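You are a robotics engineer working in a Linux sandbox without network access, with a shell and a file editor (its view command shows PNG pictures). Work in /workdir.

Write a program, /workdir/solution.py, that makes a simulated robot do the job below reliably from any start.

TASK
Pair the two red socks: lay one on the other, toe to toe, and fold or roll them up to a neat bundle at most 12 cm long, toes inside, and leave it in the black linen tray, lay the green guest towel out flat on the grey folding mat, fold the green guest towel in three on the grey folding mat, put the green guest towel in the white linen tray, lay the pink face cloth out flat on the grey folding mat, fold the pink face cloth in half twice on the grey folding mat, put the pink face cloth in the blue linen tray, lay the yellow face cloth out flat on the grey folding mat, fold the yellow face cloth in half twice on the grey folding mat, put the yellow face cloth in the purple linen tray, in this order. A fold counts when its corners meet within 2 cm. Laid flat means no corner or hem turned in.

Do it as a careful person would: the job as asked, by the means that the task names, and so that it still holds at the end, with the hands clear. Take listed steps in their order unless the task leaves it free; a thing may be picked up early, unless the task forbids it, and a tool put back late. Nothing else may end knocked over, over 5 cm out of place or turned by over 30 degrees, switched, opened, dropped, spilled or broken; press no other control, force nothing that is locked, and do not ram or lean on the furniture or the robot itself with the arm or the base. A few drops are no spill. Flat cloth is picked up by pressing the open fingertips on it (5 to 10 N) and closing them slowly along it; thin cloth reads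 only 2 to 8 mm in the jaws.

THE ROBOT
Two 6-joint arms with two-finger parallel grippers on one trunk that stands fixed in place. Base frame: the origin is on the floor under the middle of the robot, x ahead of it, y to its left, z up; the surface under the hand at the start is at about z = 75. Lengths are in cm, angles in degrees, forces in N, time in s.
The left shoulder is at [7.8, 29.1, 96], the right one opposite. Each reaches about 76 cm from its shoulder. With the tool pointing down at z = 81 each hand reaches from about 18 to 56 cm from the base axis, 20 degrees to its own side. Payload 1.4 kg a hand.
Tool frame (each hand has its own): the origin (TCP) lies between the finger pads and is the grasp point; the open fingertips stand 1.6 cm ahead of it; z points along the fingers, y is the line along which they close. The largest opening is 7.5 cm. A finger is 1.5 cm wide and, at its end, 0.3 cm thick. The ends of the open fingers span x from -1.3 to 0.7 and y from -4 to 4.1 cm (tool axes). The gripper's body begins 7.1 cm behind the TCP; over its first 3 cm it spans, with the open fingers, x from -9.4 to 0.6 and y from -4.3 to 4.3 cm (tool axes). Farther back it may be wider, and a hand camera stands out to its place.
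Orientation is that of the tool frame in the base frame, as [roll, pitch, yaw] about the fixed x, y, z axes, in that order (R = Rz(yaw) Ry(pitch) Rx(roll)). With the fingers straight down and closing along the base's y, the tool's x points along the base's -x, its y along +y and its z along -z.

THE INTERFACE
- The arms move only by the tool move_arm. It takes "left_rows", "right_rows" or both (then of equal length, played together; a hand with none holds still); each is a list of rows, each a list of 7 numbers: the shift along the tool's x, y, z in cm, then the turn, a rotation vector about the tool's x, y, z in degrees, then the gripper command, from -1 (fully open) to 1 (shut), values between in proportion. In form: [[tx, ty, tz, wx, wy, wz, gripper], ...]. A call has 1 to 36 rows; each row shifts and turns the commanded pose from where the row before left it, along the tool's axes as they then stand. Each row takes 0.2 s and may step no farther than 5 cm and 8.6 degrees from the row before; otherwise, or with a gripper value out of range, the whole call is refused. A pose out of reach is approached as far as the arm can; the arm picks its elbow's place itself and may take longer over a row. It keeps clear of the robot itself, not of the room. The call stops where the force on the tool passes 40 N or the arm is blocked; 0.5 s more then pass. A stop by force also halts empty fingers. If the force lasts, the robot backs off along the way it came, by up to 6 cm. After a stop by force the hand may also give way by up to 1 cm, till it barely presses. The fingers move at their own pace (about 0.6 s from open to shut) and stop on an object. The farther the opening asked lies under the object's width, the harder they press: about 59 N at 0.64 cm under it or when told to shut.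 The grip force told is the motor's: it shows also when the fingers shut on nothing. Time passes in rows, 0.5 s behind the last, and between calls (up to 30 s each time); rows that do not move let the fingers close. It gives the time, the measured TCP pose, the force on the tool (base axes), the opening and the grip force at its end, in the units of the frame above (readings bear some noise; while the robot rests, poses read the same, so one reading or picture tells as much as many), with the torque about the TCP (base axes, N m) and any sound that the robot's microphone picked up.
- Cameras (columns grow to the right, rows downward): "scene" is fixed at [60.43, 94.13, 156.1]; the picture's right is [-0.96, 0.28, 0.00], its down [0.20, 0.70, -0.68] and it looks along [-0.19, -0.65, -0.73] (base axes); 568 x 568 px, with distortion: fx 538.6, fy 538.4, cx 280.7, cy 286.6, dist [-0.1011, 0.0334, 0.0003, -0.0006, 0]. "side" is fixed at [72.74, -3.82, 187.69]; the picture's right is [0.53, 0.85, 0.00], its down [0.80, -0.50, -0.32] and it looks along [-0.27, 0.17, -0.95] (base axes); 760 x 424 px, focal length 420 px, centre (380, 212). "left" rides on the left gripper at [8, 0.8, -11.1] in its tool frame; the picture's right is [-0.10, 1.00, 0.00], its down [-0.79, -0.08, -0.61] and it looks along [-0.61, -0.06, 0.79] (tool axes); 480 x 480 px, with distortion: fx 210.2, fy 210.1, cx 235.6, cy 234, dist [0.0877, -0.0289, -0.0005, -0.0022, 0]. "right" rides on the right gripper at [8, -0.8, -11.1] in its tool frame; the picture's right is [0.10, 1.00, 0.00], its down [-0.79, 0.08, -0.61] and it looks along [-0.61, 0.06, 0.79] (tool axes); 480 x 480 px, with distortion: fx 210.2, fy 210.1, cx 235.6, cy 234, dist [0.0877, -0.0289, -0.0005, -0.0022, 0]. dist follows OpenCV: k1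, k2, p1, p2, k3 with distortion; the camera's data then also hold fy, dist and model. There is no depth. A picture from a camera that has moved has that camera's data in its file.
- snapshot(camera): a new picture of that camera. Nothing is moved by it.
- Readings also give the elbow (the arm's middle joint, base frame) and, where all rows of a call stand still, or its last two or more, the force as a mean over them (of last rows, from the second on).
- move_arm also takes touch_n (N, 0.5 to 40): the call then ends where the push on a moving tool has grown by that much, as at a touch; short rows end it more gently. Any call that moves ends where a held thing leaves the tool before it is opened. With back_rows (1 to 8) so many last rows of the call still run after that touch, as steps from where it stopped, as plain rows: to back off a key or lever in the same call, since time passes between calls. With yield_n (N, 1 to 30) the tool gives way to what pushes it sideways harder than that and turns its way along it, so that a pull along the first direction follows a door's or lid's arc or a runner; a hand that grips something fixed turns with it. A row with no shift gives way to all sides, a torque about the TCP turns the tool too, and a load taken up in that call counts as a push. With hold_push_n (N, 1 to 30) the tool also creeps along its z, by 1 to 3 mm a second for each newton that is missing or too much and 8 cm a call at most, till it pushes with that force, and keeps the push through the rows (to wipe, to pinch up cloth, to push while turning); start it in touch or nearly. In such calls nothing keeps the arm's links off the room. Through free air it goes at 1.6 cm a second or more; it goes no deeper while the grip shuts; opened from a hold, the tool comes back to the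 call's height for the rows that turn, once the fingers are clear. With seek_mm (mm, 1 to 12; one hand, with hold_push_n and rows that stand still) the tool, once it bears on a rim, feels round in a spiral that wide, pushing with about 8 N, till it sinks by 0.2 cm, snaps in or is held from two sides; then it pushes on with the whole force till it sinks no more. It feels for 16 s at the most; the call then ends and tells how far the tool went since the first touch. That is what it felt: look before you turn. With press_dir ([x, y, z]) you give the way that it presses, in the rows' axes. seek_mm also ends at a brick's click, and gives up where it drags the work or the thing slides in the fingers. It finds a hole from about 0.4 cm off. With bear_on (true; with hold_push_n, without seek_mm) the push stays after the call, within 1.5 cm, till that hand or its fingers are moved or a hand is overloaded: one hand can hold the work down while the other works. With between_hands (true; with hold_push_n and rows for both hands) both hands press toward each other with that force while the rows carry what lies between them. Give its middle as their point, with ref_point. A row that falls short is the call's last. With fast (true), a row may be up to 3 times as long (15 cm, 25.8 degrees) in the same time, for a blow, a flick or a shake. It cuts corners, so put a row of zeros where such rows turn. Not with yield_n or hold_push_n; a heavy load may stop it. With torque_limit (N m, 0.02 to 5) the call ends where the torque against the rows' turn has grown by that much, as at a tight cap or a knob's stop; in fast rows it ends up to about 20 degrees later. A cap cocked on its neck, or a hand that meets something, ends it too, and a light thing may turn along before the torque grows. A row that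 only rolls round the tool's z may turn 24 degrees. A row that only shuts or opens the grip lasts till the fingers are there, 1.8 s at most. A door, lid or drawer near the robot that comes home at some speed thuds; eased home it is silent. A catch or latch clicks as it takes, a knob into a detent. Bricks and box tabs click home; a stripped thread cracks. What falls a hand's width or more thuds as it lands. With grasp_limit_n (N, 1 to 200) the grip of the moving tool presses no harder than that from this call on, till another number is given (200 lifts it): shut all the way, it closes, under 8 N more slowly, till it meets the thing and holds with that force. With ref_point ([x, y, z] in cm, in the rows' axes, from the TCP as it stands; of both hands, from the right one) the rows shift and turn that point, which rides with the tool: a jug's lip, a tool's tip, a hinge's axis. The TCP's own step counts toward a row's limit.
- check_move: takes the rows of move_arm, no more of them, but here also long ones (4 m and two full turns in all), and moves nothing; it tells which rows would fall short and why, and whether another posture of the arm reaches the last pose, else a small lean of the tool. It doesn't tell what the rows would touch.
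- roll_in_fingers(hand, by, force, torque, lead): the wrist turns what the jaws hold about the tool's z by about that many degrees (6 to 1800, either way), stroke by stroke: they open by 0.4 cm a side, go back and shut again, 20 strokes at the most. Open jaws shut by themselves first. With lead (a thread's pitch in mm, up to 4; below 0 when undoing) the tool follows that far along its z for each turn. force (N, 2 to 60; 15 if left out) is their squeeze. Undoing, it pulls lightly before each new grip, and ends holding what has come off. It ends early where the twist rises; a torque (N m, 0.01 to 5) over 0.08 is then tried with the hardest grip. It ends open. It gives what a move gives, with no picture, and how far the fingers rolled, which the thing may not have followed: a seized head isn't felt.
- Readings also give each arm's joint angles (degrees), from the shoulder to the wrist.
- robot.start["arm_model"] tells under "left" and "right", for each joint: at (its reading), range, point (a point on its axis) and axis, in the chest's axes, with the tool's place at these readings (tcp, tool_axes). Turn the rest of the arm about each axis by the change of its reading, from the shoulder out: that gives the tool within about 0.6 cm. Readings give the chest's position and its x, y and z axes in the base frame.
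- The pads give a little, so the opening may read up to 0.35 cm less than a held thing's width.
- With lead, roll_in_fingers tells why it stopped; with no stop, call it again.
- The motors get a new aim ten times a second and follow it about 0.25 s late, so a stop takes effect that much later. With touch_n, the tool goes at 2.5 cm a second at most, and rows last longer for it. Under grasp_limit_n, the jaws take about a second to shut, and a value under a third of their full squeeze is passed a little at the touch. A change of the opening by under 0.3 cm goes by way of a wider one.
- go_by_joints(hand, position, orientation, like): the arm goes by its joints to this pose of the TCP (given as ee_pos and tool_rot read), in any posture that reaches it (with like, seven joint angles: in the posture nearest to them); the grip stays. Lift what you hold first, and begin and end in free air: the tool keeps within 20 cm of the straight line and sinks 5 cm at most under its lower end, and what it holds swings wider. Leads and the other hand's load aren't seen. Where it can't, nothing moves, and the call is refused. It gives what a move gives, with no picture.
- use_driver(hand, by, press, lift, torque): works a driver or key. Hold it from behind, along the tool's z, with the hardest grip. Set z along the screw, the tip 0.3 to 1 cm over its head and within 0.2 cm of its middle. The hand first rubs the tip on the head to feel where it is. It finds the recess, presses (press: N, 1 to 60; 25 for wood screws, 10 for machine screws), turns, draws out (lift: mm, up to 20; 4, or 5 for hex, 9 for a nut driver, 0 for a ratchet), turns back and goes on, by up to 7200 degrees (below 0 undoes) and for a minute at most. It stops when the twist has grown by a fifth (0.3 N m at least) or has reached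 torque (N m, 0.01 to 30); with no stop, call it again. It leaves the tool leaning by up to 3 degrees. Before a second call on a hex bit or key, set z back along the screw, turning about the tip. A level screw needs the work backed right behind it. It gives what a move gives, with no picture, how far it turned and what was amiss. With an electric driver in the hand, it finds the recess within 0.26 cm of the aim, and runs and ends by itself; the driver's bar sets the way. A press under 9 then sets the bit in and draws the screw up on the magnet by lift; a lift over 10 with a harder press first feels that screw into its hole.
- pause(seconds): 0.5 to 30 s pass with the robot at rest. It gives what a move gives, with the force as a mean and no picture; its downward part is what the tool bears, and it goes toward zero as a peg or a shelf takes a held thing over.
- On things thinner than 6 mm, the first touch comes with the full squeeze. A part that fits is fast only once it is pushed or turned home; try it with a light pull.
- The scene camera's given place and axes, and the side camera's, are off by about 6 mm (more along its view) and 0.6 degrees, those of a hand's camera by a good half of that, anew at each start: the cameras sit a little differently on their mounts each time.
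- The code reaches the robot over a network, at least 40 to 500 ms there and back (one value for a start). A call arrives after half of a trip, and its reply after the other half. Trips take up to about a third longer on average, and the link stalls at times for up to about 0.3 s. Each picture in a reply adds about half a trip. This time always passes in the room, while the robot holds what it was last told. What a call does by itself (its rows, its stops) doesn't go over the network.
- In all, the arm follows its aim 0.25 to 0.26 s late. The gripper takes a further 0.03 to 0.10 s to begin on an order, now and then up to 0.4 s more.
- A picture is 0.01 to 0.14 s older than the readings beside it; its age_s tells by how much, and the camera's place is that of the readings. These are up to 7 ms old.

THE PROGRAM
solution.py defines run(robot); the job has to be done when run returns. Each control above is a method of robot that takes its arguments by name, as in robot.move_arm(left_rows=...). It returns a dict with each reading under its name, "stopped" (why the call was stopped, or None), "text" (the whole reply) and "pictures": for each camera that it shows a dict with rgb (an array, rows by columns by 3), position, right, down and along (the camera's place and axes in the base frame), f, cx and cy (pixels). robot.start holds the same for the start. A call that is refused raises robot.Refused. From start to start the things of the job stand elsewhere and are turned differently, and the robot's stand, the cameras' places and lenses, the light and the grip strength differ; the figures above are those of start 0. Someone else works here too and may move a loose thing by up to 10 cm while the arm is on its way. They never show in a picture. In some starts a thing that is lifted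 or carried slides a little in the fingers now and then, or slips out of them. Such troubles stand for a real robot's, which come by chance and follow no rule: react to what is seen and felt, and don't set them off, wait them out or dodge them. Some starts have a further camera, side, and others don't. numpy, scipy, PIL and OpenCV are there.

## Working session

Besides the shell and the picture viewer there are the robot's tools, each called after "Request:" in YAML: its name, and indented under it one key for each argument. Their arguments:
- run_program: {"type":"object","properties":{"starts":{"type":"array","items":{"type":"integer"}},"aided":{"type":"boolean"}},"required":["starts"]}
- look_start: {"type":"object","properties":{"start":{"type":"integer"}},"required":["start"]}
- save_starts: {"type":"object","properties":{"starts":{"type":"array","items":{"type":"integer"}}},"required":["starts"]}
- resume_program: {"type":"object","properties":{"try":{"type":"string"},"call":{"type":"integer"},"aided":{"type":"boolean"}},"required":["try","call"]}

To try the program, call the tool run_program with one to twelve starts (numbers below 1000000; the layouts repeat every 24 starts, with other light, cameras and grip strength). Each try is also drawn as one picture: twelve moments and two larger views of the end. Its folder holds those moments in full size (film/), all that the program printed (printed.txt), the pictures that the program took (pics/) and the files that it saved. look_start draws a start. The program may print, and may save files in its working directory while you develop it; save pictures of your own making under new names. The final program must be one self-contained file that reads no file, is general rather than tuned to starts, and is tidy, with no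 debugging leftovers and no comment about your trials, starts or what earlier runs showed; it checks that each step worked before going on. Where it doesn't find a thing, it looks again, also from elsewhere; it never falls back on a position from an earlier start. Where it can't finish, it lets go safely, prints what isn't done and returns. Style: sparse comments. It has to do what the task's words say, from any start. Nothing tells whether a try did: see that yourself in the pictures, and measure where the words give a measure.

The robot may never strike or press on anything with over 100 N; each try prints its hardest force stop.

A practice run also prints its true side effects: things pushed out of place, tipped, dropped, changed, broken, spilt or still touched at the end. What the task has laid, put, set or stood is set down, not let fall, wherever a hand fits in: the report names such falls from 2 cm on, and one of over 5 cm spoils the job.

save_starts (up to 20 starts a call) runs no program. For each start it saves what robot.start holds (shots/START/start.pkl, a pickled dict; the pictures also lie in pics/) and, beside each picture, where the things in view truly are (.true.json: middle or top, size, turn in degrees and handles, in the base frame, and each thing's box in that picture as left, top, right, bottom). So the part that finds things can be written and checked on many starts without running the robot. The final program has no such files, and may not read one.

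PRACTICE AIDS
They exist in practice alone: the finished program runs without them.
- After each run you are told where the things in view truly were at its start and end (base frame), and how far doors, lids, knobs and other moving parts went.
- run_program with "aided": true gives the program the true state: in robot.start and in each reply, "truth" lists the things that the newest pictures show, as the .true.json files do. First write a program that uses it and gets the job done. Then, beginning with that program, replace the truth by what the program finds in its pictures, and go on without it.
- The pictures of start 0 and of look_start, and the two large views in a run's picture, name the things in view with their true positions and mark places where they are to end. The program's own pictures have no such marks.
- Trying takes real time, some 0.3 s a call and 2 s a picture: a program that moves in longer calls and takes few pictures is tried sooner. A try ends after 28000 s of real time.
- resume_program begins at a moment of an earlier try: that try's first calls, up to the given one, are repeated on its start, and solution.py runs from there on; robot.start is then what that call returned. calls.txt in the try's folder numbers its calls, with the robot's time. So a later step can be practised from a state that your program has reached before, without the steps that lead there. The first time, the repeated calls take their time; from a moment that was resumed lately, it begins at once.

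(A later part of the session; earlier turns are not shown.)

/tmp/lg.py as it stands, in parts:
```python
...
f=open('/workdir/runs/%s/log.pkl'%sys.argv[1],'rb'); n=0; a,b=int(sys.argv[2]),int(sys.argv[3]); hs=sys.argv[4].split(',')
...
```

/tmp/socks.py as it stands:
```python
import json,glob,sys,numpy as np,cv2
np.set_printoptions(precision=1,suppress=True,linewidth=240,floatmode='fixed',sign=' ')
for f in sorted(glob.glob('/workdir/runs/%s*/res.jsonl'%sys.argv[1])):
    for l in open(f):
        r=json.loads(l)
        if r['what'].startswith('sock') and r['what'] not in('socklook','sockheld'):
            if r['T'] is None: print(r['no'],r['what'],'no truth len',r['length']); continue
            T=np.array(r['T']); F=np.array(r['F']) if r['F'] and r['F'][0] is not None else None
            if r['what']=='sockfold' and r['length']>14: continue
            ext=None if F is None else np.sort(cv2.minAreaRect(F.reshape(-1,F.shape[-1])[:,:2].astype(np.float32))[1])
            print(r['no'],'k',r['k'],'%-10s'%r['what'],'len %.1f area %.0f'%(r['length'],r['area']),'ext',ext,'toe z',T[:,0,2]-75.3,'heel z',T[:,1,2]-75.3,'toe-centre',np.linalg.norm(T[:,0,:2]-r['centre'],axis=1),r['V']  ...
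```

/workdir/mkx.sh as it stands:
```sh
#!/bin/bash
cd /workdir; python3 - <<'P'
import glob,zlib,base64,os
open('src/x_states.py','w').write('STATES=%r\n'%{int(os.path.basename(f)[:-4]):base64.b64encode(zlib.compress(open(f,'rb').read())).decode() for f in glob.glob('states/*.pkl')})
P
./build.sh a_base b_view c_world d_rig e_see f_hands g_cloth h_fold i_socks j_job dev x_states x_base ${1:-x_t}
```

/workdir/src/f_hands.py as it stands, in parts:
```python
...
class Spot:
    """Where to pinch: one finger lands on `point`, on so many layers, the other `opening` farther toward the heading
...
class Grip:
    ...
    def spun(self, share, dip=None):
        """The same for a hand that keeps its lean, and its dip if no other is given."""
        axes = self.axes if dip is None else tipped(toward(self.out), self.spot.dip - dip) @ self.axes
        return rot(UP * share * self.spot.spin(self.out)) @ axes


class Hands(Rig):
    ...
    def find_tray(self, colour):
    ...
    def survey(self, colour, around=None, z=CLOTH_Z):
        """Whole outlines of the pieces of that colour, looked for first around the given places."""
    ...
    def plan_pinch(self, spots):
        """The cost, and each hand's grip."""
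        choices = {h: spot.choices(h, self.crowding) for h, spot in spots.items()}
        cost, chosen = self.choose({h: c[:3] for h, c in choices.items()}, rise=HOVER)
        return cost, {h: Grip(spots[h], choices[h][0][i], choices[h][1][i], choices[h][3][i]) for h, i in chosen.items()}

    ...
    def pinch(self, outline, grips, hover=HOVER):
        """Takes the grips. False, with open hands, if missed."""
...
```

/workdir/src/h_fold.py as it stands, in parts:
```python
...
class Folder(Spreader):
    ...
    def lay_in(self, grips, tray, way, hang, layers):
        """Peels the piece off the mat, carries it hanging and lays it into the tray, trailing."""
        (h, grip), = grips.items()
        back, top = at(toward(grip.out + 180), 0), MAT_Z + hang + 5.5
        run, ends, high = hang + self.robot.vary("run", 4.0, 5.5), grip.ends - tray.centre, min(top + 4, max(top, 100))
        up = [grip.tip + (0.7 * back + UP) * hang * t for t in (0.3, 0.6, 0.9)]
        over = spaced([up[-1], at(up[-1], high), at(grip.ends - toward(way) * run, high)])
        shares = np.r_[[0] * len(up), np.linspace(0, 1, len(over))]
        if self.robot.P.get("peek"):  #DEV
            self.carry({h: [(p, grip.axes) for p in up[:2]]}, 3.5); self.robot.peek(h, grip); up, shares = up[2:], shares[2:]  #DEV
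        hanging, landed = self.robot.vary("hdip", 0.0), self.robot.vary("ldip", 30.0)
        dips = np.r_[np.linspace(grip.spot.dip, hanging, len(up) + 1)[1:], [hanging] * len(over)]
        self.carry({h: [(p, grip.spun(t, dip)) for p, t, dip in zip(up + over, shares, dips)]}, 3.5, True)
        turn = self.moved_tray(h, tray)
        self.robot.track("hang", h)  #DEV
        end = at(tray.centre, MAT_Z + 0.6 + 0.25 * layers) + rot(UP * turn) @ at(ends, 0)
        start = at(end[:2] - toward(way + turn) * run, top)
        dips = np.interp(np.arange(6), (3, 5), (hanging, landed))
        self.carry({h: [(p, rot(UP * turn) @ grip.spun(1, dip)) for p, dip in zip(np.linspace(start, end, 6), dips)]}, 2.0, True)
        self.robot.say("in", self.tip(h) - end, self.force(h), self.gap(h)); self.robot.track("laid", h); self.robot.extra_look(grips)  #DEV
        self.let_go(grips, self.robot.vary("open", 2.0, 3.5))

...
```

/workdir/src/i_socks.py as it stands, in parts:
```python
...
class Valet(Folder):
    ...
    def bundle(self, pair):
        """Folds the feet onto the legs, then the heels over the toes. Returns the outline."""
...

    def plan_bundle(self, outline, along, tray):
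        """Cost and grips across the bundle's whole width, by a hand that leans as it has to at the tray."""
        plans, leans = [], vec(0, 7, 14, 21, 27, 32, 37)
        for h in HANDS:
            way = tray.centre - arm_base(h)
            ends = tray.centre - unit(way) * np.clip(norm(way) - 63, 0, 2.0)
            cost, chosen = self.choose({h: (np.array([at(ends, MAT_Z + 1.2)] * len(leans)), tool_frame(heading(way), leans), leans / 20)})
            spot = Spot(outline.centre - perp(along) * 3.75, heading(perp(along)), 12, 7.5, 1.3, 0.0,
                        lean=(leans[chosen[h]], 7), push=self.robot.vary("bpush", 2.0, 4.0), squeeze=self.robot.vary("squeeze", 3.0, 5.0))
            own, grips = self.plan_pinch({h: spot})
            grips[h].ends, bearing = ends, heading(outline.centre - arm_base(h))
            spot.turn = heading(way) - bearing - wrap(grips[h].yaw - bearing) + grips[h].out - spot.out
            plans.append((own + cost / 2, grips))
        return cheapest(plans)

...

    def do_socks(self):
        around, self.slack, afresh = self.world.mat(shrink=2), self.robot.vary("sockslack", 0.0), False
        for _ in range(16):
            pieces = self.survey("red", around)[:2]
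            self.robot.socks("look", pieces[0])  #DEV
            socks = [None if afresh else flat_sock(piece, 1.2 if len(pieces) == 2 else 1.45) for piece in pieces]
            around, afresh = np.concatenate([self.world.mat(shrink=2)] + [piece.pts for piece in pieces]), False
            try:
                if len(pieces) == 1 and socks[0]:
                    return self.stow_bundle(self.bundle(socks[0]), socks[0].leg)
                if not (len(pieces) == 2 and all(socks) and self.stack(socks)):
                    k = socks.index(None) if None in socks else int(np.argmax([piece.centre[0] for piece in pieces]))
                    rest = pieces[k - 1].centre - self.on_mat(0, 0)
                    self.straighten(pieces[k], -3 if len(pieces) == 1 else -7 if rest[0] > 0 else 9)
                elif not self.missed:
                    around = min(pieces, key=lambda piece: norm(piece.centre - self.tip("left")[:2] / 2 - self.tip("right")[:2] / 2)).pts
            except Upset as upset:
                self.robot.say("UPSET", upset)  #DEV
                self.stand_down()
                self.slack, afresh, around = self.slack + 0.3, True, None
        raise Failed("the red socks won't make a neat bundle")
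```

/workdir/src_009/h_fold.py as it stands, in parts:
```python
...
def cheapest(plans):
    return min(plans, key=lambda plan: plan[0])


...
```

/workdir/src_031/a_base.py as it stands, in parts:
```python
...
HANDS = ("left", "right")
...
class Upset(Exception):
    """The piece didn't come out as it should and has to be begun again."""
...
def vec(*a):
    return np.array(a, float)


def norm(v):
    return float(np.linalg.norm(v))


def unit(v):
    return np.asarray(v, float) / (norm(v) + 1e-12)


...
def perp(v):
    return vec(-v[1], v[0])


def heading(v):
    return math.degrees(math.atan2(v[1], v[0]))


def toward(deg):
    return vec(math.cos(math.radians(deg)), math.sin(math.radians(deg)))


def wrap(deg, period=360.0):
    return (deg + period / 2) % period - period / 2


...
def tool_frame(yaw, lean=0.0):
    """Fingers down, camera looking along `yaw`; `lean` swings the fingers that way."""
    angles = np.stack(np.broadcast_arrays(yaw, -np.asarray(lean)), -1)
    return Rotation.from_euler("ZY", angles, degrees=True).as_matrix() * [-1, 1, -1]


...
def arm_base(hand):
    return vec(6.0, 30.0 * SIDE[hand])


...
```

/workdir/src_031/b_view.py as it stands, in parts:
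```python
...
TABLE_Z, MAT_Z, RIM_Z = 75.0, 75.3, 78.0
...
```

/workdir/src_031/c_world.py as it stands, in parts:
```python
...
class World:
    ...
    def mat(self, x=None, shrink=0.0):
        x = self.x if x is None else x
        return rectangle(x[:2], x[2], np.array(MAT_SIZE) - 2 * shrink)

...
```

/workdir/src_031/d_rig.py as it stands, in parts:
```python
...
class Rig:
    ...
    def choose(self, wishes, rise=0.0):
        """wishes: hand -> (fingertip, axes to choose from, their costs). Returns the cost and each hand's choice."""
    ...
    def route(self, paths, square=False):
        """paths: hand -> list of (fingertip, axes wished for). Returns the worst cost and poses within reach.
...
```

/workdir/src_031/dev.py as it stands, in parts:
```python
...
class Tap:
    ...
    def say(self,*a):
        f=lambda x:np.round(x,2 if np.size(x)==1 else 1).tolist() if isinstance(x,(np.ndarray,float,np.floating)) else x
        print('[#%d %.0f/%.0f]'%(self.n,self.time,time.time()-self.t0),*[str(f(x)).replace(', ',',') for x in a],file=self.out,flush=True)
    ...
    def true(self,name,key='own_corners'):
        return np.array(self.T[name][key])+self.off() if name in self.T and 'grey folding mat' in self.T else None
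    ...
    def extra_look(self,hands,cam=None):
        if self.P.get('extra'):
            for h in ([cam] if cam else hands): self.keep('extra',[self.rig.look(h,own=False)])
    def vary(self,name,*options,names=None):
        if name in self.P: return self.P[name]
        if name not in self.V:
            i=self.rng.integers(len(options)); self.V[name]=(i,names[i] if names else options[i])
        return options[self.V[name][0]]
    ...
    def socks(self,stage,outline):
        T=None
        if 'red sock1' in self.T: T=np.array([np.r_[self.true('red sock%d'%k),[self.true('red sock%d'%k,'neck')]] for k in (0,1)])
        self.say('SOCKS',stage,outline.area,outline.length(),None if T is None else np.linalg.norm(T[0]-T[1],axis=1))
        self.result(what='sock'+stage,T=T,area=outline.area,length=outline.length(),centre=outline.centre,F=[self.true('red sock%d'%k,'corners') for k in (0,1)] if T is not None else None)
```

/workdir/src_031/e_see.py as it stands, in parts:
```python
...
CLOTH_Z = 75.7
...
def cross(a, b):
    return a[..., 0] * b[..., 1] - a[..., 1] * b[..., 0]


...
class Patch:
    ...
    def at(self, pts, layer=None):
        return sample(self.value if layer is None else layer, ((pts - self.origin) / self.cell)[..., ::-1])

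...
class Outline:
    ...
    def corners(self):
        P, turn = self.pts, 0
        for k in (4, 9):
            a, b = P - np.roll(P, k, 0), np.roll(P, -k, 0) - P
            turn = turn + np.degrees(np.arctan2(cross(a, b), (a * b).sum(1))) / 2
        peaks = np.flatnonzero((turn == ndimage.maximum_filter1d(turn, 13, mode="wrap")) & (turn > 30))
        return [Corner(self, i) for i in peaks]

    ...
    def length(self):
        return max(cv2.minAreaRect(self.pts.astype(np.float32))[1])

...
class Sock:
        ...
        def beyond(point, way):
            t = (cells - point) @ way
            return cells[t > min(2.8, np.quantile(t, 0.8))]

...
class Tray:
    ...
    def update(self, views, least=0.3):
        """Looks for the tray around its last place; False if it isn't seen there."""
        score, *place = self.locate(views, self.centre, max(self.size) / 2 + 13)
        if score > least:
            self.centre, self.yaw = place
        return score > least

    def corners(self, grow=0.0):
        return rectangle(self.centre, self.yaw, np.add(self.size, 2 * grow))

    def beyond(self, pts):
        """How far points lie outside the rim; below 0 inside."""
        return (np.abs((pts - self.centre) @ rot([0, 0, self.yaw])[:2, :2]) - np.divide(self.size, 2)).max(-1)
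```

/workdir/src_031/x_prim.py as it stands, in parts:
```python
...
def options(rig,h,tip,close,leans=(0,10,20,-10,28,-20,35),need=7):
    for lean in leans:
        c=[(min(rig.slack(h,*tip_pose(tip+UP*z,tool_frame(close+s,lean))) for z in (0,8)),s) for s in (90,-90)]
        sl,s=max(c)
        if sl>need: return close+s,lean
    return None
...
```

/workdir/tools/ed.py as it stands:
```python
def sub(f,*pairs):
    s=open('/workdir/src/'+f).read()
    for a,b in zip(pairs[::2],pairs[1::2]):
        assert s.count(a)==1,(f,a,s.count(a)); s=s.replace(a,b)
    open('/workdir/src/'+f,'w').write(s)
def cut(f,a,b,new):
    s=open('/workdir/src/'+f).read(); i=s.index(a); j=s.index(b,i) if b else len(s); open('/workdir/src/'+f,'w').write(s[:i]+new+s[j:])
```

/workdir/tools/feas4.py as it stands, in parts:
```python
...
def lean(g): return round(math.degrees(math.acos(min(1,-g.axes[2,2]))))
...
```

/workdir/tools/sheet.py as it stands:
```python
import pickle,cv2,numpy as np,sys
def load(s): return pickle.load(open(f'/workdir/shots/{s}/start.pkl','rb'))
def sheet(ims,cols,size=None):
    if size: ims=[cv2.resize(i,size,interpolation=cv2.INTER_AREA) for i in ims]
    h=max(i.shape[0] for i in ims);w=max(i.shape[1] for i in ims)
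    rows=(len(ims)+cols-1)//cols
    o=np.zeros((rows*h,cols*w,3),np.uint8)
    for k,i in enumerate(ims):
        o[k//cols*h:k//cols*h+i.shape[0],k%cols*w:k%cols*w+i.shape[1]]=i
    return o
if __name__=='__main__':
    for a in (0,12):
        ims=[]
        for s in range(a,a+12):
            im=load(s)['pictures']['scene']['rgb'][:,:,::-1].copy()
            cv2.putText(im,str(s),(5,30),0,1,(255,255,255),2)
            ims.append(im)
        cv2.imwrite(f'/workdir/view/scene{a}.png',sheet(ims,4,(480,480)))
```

View /workdir/view/a.png

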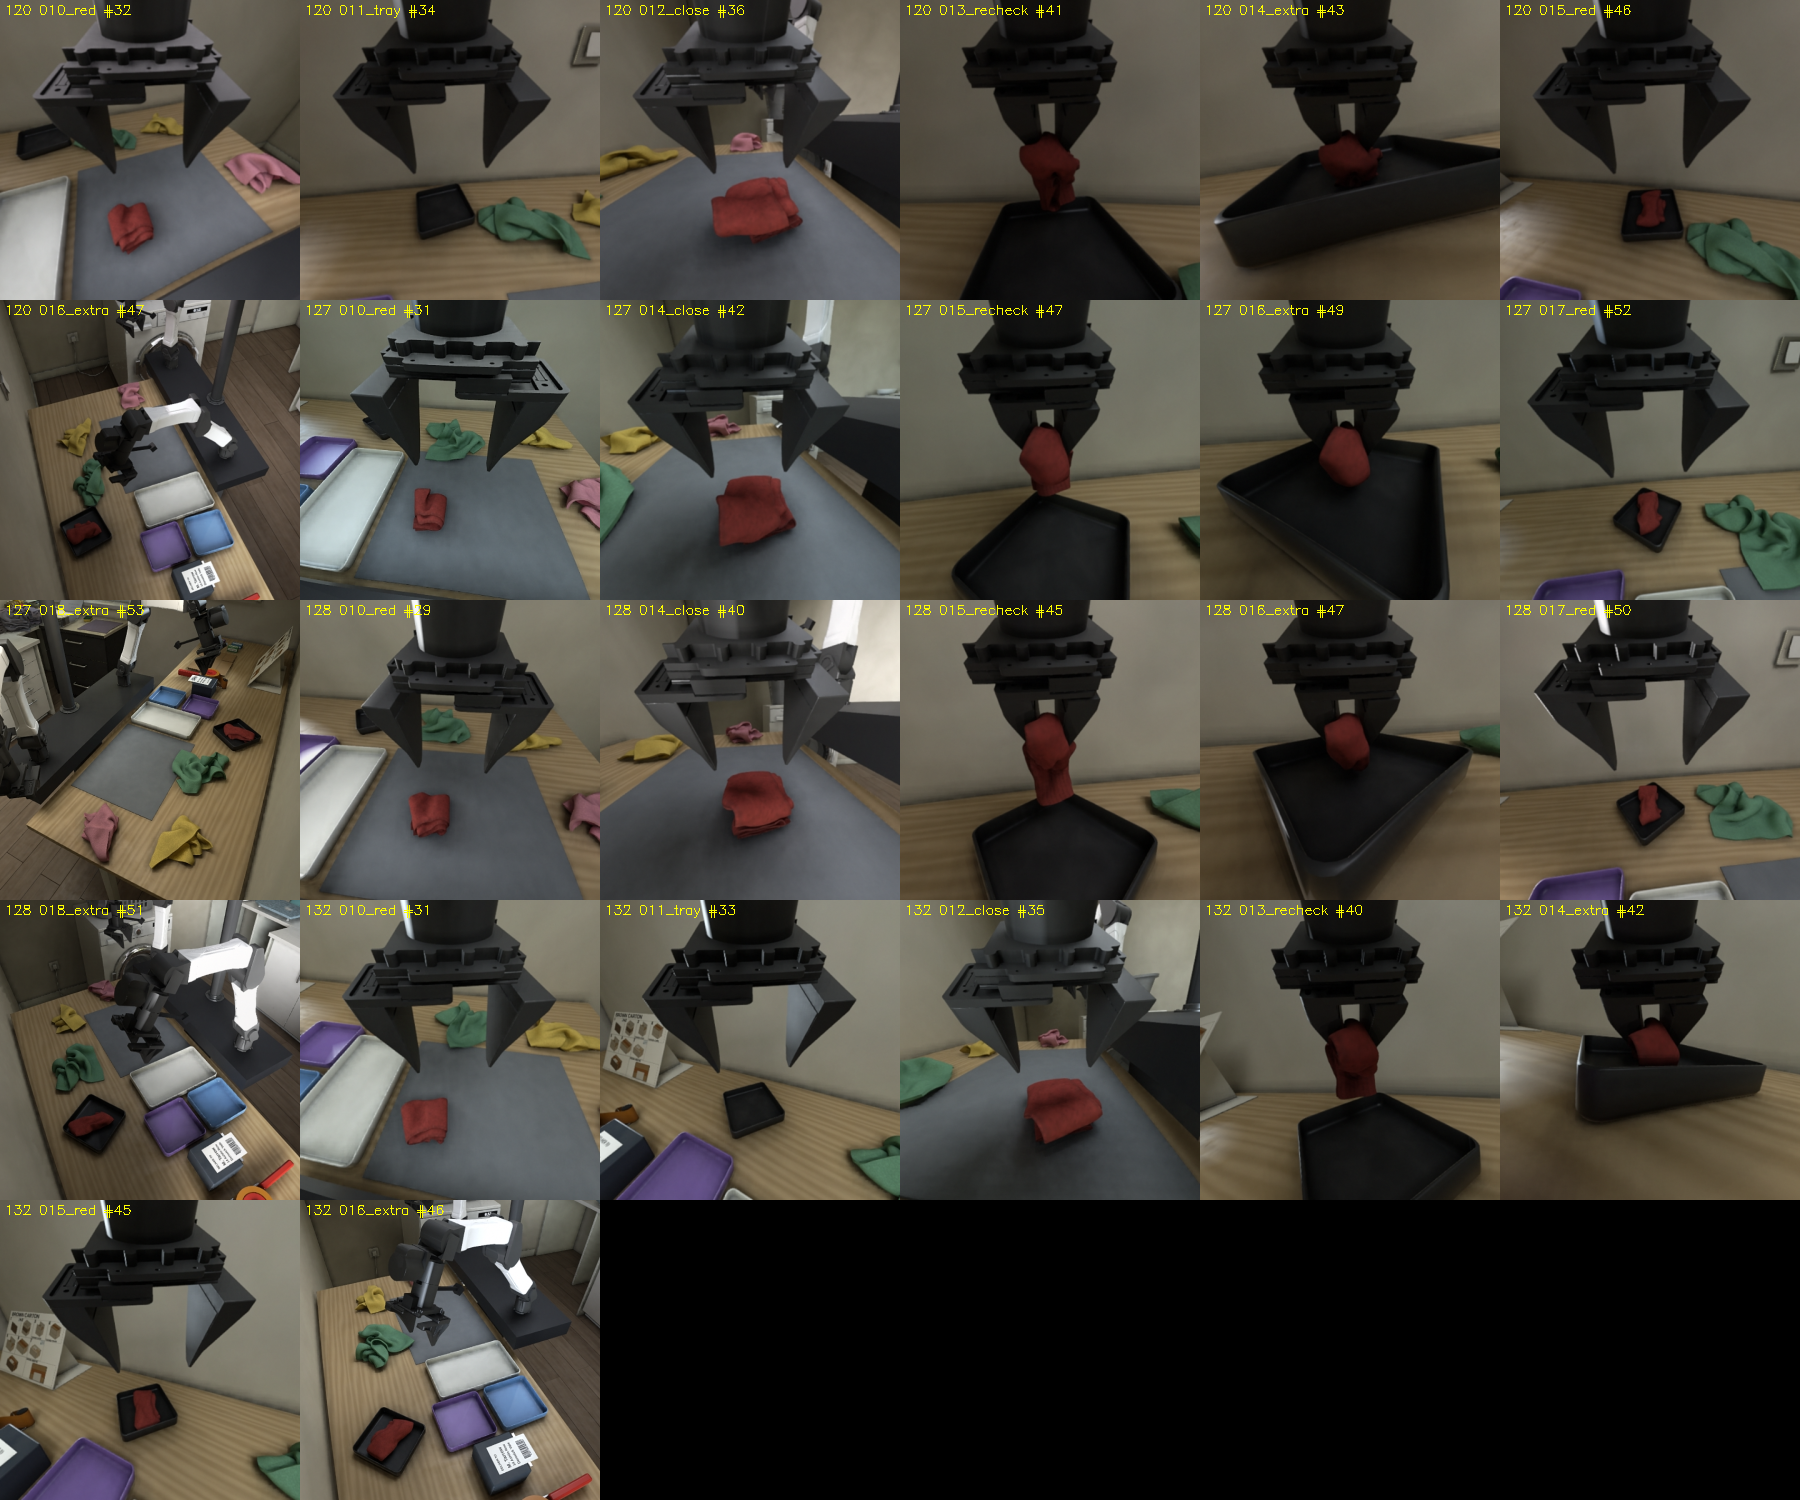

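```bash
cd /workdir; grep -n "SOCKS fold\|tray black" runs/031_start1{27,28,32}/say.txt | cut -c1-120; export OMP_NUM_THREADS=1; python3 tools/state.py 031_127:31 031_132:31 2>&1 | tail -3 | cut -c1-300; python3 - <<'E'
import sys; sys.path.insert(0,'tools')
from ed import *
cut('i_socks.py','    def plan_bundle(','    def do_socks','''    def plan_bundle(self, outline, ways, tray):
        """Cost and grips that sweep up all layers of the bundle, by a hand that leans as it has to at the tray."""
        plans, leans = [], vec(0, 7, 14, 21, 27, 32, 37)
        for h, (out, penalty) in itertools.product(HANDS, ways):
            way, rel = tray.centre - arm_base(h), outline.cells - outline.centre
            middle = tray.centre - unit(way) * np.clip(norm(way) - 63, 0, 2.0)
            cost, chosen = self.choose({h: (np.array([at(middle, MAT_Z + 1.5)] * len(leans)), tool_frame(heading(way), leans), leans / 20)})
            reach = (rel @ out)[np.abs(cross(out, rel)) < 1].max() - self.robot.vary("bbite", 5.4)
            spot = Spot(outline.centre + reach * out, heading(out), 10, self.robot.vary("bbite", 5.4) + 1.3, 4, self.robot.vary("bdip", 22.0),
                        least=0.8, lean=(leans[chosen[h]], 7), push=self.robot.vary("bpush", 6.0), squeeze=self.robot.vary("squeeze", 7.0))
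            own, grips = self.plan_pinch({h: spot})
            bearing = heading(outline.centre - arm_base(h))
            spot.turn = heading(way) - bearing - wrap(grips[h].yaw - bearing) + grips[h].out - spot.out
            grips[h].ends = middle + (reach + 0.5) * toward(spot.out + spot.turn)
            own += self.route({h: [(at(grips[h].ends, MAT_Z + 1.6), grips[h].spun(1))]})[0]
            plans.append((own + cost / 2 + penalty, grips, spot.out + spot.turn, reach - (rel @ out).min() + 1.5))
        return cheapest(plans)

    def stow_bundle(self, outline, pair):
        """Carries the bundle shut, and sets it down in the black tray."""
        tray, inner = self.find_tray("black"), perp(pair.leg) * np.sign(cross(pair.leg, pair.foot))
        ways = self.robot.vary("bway", ((inner, 0.0), (-inner, 1.0)), ((pair.leg, 0.0), (inner, 3.0)), names=("side", "end"))
        for _ in range(3):
            cost, grips, way, hang = self.plan_bundle(outline, ways, tray)
            self.robot.say("bundle", cost, hang, *[x for h, g in grips.items() for x in (h, g.out, g.yaw, g.spot.lean[0], math.degrees(math.acos(-g.axes[2, 2])), g.spot.turn)])  #DEV
            if self.pinch(outline, grips, hover=6):
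                break
            outline = self.survey("red", outline.pts, CLOTH_Z + 1.0)[0]
            if outline.length() > 11.8 + self.slack:
                raise Upset("the bundle has come open")
        else:
            raise Upset("can't get hold of the bundle")
        self.robot.plan = {}; self.robot.extra_look(grips)  #DEV
        self.lay_in(grips, tray, way, hang, 4)
        outline = self.survey("red", tray.corners(), CLOTH_Z + 1.2)[0]
        self.robot.socks("stowed", outline)  #DEV
        if outline.length() > 14.5 + self.slack or tray.beyond(outline.pts).max() > 1.5 + self.slack:
            raise Upset("the bundle isn't neatly in its tray")

''')
sub('i_socks.py','self.bundle(socks[0]), socks[0].leg)','self.bundle(socks[0]), socks[0])')
sub('h_fold.py','hanging, landed = self.robot.vary("hdip", 0.0), self.robot.vary("ldip", 30.0)','hanging = landed = min(grip.spot.dip, self.robot.vary("hdip", 28.0, 35.0) if grip.spot.slide else 90)',
 'if self.robot.P.get("peek"):','if self.robot.P.get("peek") and self.robot.plan:')
sub('dev.py',"        if name in self.P: return self.P[name]\n","        if name in self.P: return options[names.index(self.P[name])] if names else self.P[name]\n")
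E
cat > src/x_t.py <<'E'
OPT={37:dict(bway='side'),38:dict(bway='end'),39:dict(bway='side'),40:dict(bway='end')}
def trial(f,tap):
    run=int(os.getcwd().split('/')[-1][:3]); tap.use_oracle=30; tap.P.update(corners=0,extra=1,run=4.0,open=4.0); tap.P.update(OPT[run]); P=tap.P; tap.cap=400; f.slack=3
    o=f.survey('red',f.world.mat(shrink=4),CLOTH_Z+0.8)[0]; tap.socks('fold',o)
    class pair: pass
    T=tap.true('red sock0'); pair.leg=unit(perp(T[2,:2]-T[3,:2])); pair.leg*=np.sign(pair.leg[1]); pair.foot=-perp(pair.leg)*np.sign(-perp(pair.leg)@(T[3,:2]-T[2,:2]))
    tap.say('pair',pair.leg,pair.foot); f.stow_bundle(o,pair)
E
./mkx.sh
```

```text
runs/031_start127/say.txt:14:[#22 49/174] SOCKS fold 108.24 16.96 [4.7,1.8,0.9,1.5,2.0]
runs/031_start127/say.txt:19:[#31 65/322] SOCKS fold 67.44 9.86 [2.7,2.2,0.7,1.4,2.7]
runs/031_start127/say.txt:20:[#33 70/328] tray black True [64.7,27.7] -37.0 [0.6,-0.0]
runs/031_start128/say.txt:14:[#20 42/155] SOCKS fold 113.92 17.77 [3.5,1.8,0.6,1.4,1.6]
runs/031_start128/say.txt:19:[#29 63/316] SOCKS fold 69.88 9.41 [0.9,1.9,0.5,1.2,1.9]
runs/031_start128/say.txt:20:[#31 67/323] tray black True [68.2,28.2] 33.0 [0.0,0.7]
runs/031_start132/say.txt:14:[#22 45/155] SOCKS fold 114.76 17.52 [2.9,1.5,1.3,1.2,2.1]
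runs/031_start132/say.txt:19:[#31 60/283] SOCKS fold 72.56 10.08 [1.1,1.4,1.2,0.9,1.8]
runs/031_start132/say.txt:20:[#33 63/289] tray black True [68.1,57.8] -44.0 [0.5,0.7]
  1.220e+00  1.160e+00 -2.070e+00] [-0.58  0.18  0.43  4.15  0.52 -1.64] {'black': ([64.48122413378664, 29.399034458247055], -38.0), 'white': ([32.48122413378663, 24.899034458247055], -1.0), 'blue': ([25.481224133786633, 42.89903445824706], -1.0), 'purple': ([44.48122413378663, 43.89903445824706], -
031_132:31 [ 3.498e+01  1.229e+01  1.000e-02  1.600e-01 -1.500e+00  2.000e-02
 -1.140e+00  1.270e+00  6.000e-02] [-0.77 -0.03 -0.1   0.95  1.41 -2.96] {'black': ([67.5178489999153, 56.019537840408496], -43.0), 'white': ([33.0178489999153, 42.019537840408496], 0.0), 'blue': ([26.0178489999153, 60.019537840408496], 0.0), 'purple': ([44.0178489999153, 60.519537840408496], 1.0)}
```

Request:
resume_program:
  try: "031_start127"
  call: 31
  aided: true

```text
start 127: the program ran to its end; ended at 119 s after 24 calls; force stops 0; side effects: none; picture: runs/037_start127/film.png
truly, at the start (base frame, cm): linen sock top [65.7, 27.6, 75.4], turned -37.0 degrees; red sock middle [26.6, -8.8, 75.7], its own corners (two of the hem, then the upper outer ends) [[18.2, -20.7, 75.8], [32.5, -11.8, 75.8], [31.3, 5.6, 75.8], [25.7, 4.9, 76.0]], the middle of its top edge [25.2, -11.3, 75.4], 100% lying open; red sock middle [43.1, -11.6, 75.7], its own corners (two of the hem, then the upper outer ends) [[36.7, -24.5, 75.6], [49.4, -13.7, 75.8], [45.5, 3.4, 75.8], [40.0, 1.8, 76.0]], the middle of its top edge [42.1, -14.3, 75.4], 100% lying open; green guest towel middle [58.5, -0.9, 77.0], its own corners [[64.1, 9.4, 75.3], [68.5, -0.9, 75.9], [51.4, -9.3, 75.4], [47.0, 7.5, 75.6]],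 34% lying open; grey folding mat top [34.0, -7.8, 75.3], turned 90.0 degrees; linen towel top [32.7, 23.2, 75.4], turned -91.0 degrees; pink face cloth middle [38.6, -41.1, 77.1], its own corners [[29.7, -37.6, 76.5], [35.2, -43.4, 75.3], [42.1, -40.7, 79.4], [34.2, -32.0, 76.4]], 25% lying open; linen pink top [25.4, 41.9, 75.4], turned -91.0 degrees; yellow face cloth middle [62.6, -32.4, 76.9], its own corners [[72.2, -31.2, 78.1], [68.3, -37.9, 75.3], [58.5, -44.5, 76.6], [66.4, -24.9, 75.3]], 31% lying open; linen yellow top [44.0, 41.4, 75.4], turned -90.0 degrees; white linen tray middle [32.7, 23.2, 76.5], turned -91.0 degrees; blue linen tray middle [25.4, 41.9, 76.5], turned -91.0 degrees; purple linen tray middle [44.0, 41.4, 76.5], turned -90.0 degrees
truly, at the end (base frame, cm): linen sock top [65.7, 27.6, 75.4], turned -37.0 degrees; red sock middle [30.0, 0.3, 77.1], its own corners (two of the hem, then the upper outer ends) [[28.5, -0.3, 76.8], [34.5, 2.1, 79.6], [31.7, 3.6, 75.5], [26.0, 3.9, 75.5]], the middle of its top edge [27.9, 3.6, 77.9], 37% lying open; red sock middle [29.5, 0.2, 77.0], its own corners (two of the hem, then the upper outer ends) [[29.7, 2.7, 76.2], [33.0, 3.1, 78.3], [31.3, 3.8, 76.0], [26.1, 4.3, 76.7]], the middle of its top edge [28.1, 1.5, 76.7], 32% lying open; green guest towel middle [58.5, -0.9, 77.0], its own corners [[64.1, 9.4, 75.3], [68.5, -0.9, 75.9], [51.4, -9.3, 75.4], [47.0, 7.5, 75.6]], 34% lying open; grey folding mat top [34.0, -7.8, 75.3], turned 90.0 degrees; linen towel top [32.7, 23.2, 75.4], turned -91.0 degrees; pink face cloth middle [38.6, -41.1, 77.1], its own corners [[29.7, -37.6, 76.5], [35.2, -43.4, 75.3], [42.1, -40.7, 79.4], [34.2, -32.0, 76.4]], 25% lying open; linen pink top [25.4,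 41.9, 75.4], turned -91.0 degrees; yellow face cloth middle [62.6, -32.4, 76.9], its own corners [[72.2, -31.2, 78.1], [68.3, -37.9, 75.3], [58.5, -44.5, 76.6], [66.4, -24.9, 75.3]], 31% lying open; linen yellow top [44.0, 41.4, 75.4], turned -90.0 degrees; white linen tray middle [32.7, 23.2, 76.5], turned -91.0 degrees
```

Request:
resume_program:
  try: "031_start127"
  call: 31
  aided: true

```text
start 127: the program ran to its end; ended at 122 s after 23 calls; force stops 1, the hardest at 40 N; side effects: wash sock1 is still touched; picture: runs/038_start127/film.png
truly, at the start (base frame, cm): linen sock top [65.7, 27.6, 75.4], turned -37.0 degrees; red sock middle [26.6, -8.8, 75.7], its own corners (two of the hem, then the upper outer ends) [[18.2, -20.7, 75.8], [32.5, -11.8, 75.8], [31.3, 5.6, 75.8], [25.7, 4.9, 76.0]], the middle of its top edge [25.2, -11.3, 75.4], 100% lying open; red sock middle [43.1, -11.6, 75.7], its own corners (two of the hem, then the upper outer ends) [[36.7, -24.5, 75.6], [49.4, -13.7, 75.8], [45.5, 3.4, 75.8], [40.0, 1.8, 76.0]], the middle of its top edge [42.1, -14.3, 75.4], 100% lying open; green guest towel middle [58.5, -0.9, 77.0], its own corners [[64.1, 9.4, 75.3], [68.5, -0.9, 75.9], [51.4, -9.3, 75.4], [47.0, 7.5, 75.6]], 34% lying open; grey folding mat top [34.0, -7.8, 75.3], turned 90.0 degrees; linen towel top [32.7, 23.2, 75.4], turned -91.0 degrees; pink face cloth middle [38.6, -41.1, 77.1], its own corners [[29.7, -37.6, 76.5], [35.2, -43.4, 75.3], [42.1, -40.7, 79.4], [34.2, -32.0, 76.4]], 25% lying open; linen pink top [25.4, 41.9, 75.4], turned -91.0 degrees; yellow face cloth middle [62.6, -32.4, 76.9], its own corners [[72.2, -31.2, 78.1], [68.3, -37.9, 75.3], [58.5, -44.5, 76.6], [66.4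, -24.9, 75.3]], 31% lying open; linen yellow top [44.0, 41.4, 75.4], turned -90.0 degrees; white linen tray middle [32.7, 23.2, 76.5], turned -91.0 degrees; blue linen tray middle [25.4, 41.9, 76.5], turned -91.0 degrees; purple linen tray middle [44.0, 41.4, 76.5], turned -90.0 degrees
truly, at the end (base frame, cm): linen sock top [65.7, 27.6, 75.4], turned -37.0 degrees; red sock middle [30.1, 1.4, 76.8], its own corners (two of the hem, then the upper outer ends) [[27.1, 1.6, 77.3], [35.7, 1.2, 75.9], [30.5, 5.6, 76.2], [25.6, 5.0, 75.8]], the middle of its top edge [31.0, 3.4, 80.1], 47% lying open; red sock middle [29.1, 1.7, 77.4], its own corners (two of the hem, then the upper outer ends) [[27.9, 3.3, 78.3], [34.0, 3.0, 76.4], [29.5, 3.9, 80.4], [25.5, 6.0, 78.1]], the middle of its top edge [28.4, 2.3, 79.4], 30% lying open; green guest towel middle [58.5, -0.9, 77.0], its own corners [[64.1, 9.4, 75.3], [68.5, -0.9, 75.9], [51.4, -9.3, 75.4], [47.0, 7.5, 75.6]], 34% lying open; grey folding mat top [34.0, -7.8, 75.3], turned 90.0 degrees; linen towel top [32.7, 23.2, 75.4], turned -91.0 degrees; pink face cloth middle [38.6, -41.1, 77.1], its own corners [[29.7, -37.6, 76.5], [35.2, -43.4, 75.3], [42.1, -40.7, 79.4], [34.2, -32.0, 76.4]], 25% lying open; linen pink top [25.4, 41.9, 75.4], turned -91.0 degrees; yellow face cloth middle [62.6, -32.4, 76.9], its own corners [[72.2, -31.2, 78.1], [68.3, -37.9, 75.3], [58.5, -44.5, 76.6], [66.4, -24.9, 75.3]], 31% lying open; linen yellow top [44.0, 41.4, 75.4], turned -90.0 degrees; white linen tray middle [32.7, 23.2, 76.5], turned -91.0 degrees; blue linen tray middle [25.4, 41.9, 76.5], turned -91.0 degrees; purple linen tray middle [44.0, 41.4, 76.5], turned -90.0 degrees; black linen tray middle [65.7, 27.6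, 76.5], turned -37.0 degrees
```

```bash
cd /workdir; python3 /tmp/socks.py 037| cut -c1-150;  python3 /tmp/socks.py 038| cut -c1-150; cat runs/03[78]_*/say.txt | cut -c1-170; python3 tools/vs.py 7 270 '037*/v/*' '038*/v/*'
```

```text
127 k 1 sockfold   len 10.0 area 68 ext [ 8.1  8.4] toe z [ 1.5  0.8] heel z [ 4.2  2.9] toe-centre [ 2.6  1.7] 
127 k 1 sockfold   len 10.0 area 68 ext [ 8.1  8.4] toe z [ 1.5  0.8] heel z [ 4.2  2.9] toe-centre [ 2.6  1.7] 
[#2 67/3] SOCKS fold 68.32 9.98 [2.7,2.2,0.7,1.4,2.7]
[#2 67/3] pair [-0.2,1.0] [-1.0,-0.2]
[#4 72/11] tray black True [65.0,28.4] -37.0 [0.8,0.6]
[#4 72/11] bundle 1.69 6.38 left 12.85 -77.15 27.0 34.3 75.6
[#6 76/18] close left [-1.0,-1.2] 0.10000000149011612 yaw/lean -77.15 34.3
[#7 78/22] down [30.8,2.0,77.1] [-0.8,0.9,3.7]
[#8 84/67] shut [27.1,1.2,76.3] [0.6,1.5,6.6] 2.0 4.3
[#11 88/104] bundle 1.69 5.46 left 12.85 -77.15 27.0 34.3 75.6
[#13 91/109] close left [-0.3,-0.3] 0.03999999910593033 yaw/lean -77.15 34.3
[#14 93/114] down [30.6,1.6,77.1] [-0.7,1.2,3.7]
[#15 99/188] shut [26.9,0.7,76.3] [1.0,2.2,7.0] 1.73 6.3
[#18 103/223] bundle 1.69 5.39 left 12.85 -77.15 27.0 34.3 75.6
[#20 106/229] close left [-0.6,-0.3] 0.05000000074505806 yaw/lean -77.15 34.3
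[#21 108/234] down [30.2,1.1,77.1] [-0.3,1.7,6.2]
[#22 114/312] shut [26.6,0.1,76.2] [0.2,2.3,6.4] 1.84 6.0
[#24 119/401] ABORT ook(hand,tips=self.looks[hand] < 3 and self.gap(hand) > 7.3)
           ~~~~~~~~~^^^^^^^^^^^^^^^^^^^^^^^^^^^^^^^^^^^^^^^^^^^^^^^^^^^^^^^^^^
  File "solution.py",line 482,in look
    return self.view_of(name,self.robot.snapshot(camera=name)["pictures"][name],**options)
                              ~~~~~~~~~~~~~~~~~~~^^^^^^^^^^^^^
  File "solution.py",line 1857,in call
    if time.time()-self.t0>self.cap: raise TimeUp()
                                     ^^^^^^^^^^^^^^
<run_path>.TimeUp

[#2 67/4] SOCKS fold 68.0 10.0 [2.7,2.2,0.7,1.4,2.7]
[#2 67/4] pair [-0.2,1.0] [-1.0,-0.2]
[#4 72/10] tray black True [65.0,28.4] -37.0 [0.8,0.6]
[#4 72/10] bundle 5.58 4.13 left 112.85 -157.15 27.0 25.89 165.6
[#6 78/20] close left [0.0,-0.5] 0.029999999329447746 yaw/lean -157.15 25.89
[#7 80/26] down [28.0,3.4,77.0] [0.1,-0.4,1.6]
[#8 86/86] shut [29.5,-0.3,76.2] [-0.8,2.3,6.4] 2.08 5.4
[#11 90/123] bundle 9.61 5.87 left 102.85 12.85 27.0 23.03 -14.4
[#13 96/134] close left [-0.5,0.1] 0.0 yaw/lean 12.85 23.03
[#14 98/139] down [27.3,4.5,77.1] [-0.4,0.0,1.5]
[#15 100/162]    ! stopped in row 7 (left hand): the force on the tool passed its limit at 40 N (the readings are from after the stop); the commanded pose is now the meas
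[#15 100/162] shut [27.1,4.3,76.7] [0.6,0.2,0.3] 6.42 0.1
[#18 108/236] bundle 9.62 5.46 left 102.85 12.85 27.0 23.03 -14.4
[#20 111/242] close left [0.0,0.1] 0.0 yaw/lean 12.85 23.03
[#21 113/246] down [27.8,4.3,77.1] [0.7,-0.5,0.5]
[#22 119/363] shut [28.7,0.3,76.3] [-1.5,1.9,6.6] 1.94 6.2
[#23 122/407] ABORT ^^^^^^^^^^^^^^^^^^^^^^^^
                          for s in stops] for h,way in ways.items()},**options)
                          ^^^^^^^^^^^^^^^^^^^^^^^^^^^^^^^^^^^^^^^^^^^^^^^^^^^^^^^
  File "solution.py",line 572,in play
    self.now = self.robot.move_arm(**rows,**options)
               ~~~~~~~~~~~~~~~~~~~^^^^^^^^^^^^^^^^^^^
  File "solution.py",line 1857,in call
    if time.time()-self.t0>self.cap: raise TimeUp()
                                     ^^^^^^^^^^^^^^
<run_path>.TimeUp

14
```

View /workdir/view/a.png

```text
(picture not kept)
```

```bash
cd /workdir; python3 - <<'E'
import sys; sys.path.insert(0,'tools')
from ed import *
sub('i_socks.py','least=0.8, lean','least=0.5, lean',
 '''        ways = self.robot.vary("bway", ((inner, 0.0), (-inner, 1.0)), ((pair.leg, 0.0), (inner, 3.0)), names=("side", "end"))
''','''        ways = ((inner, 0.0), (-inner, 1.0))
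''')
E
sed -i 's/^OPT=.*/OPT={39:{},40:{}}/' src/x_t.py; ./mkx.sh; ls runs | tail -3
```

```text
036_start74
037_start127
038_start127
```

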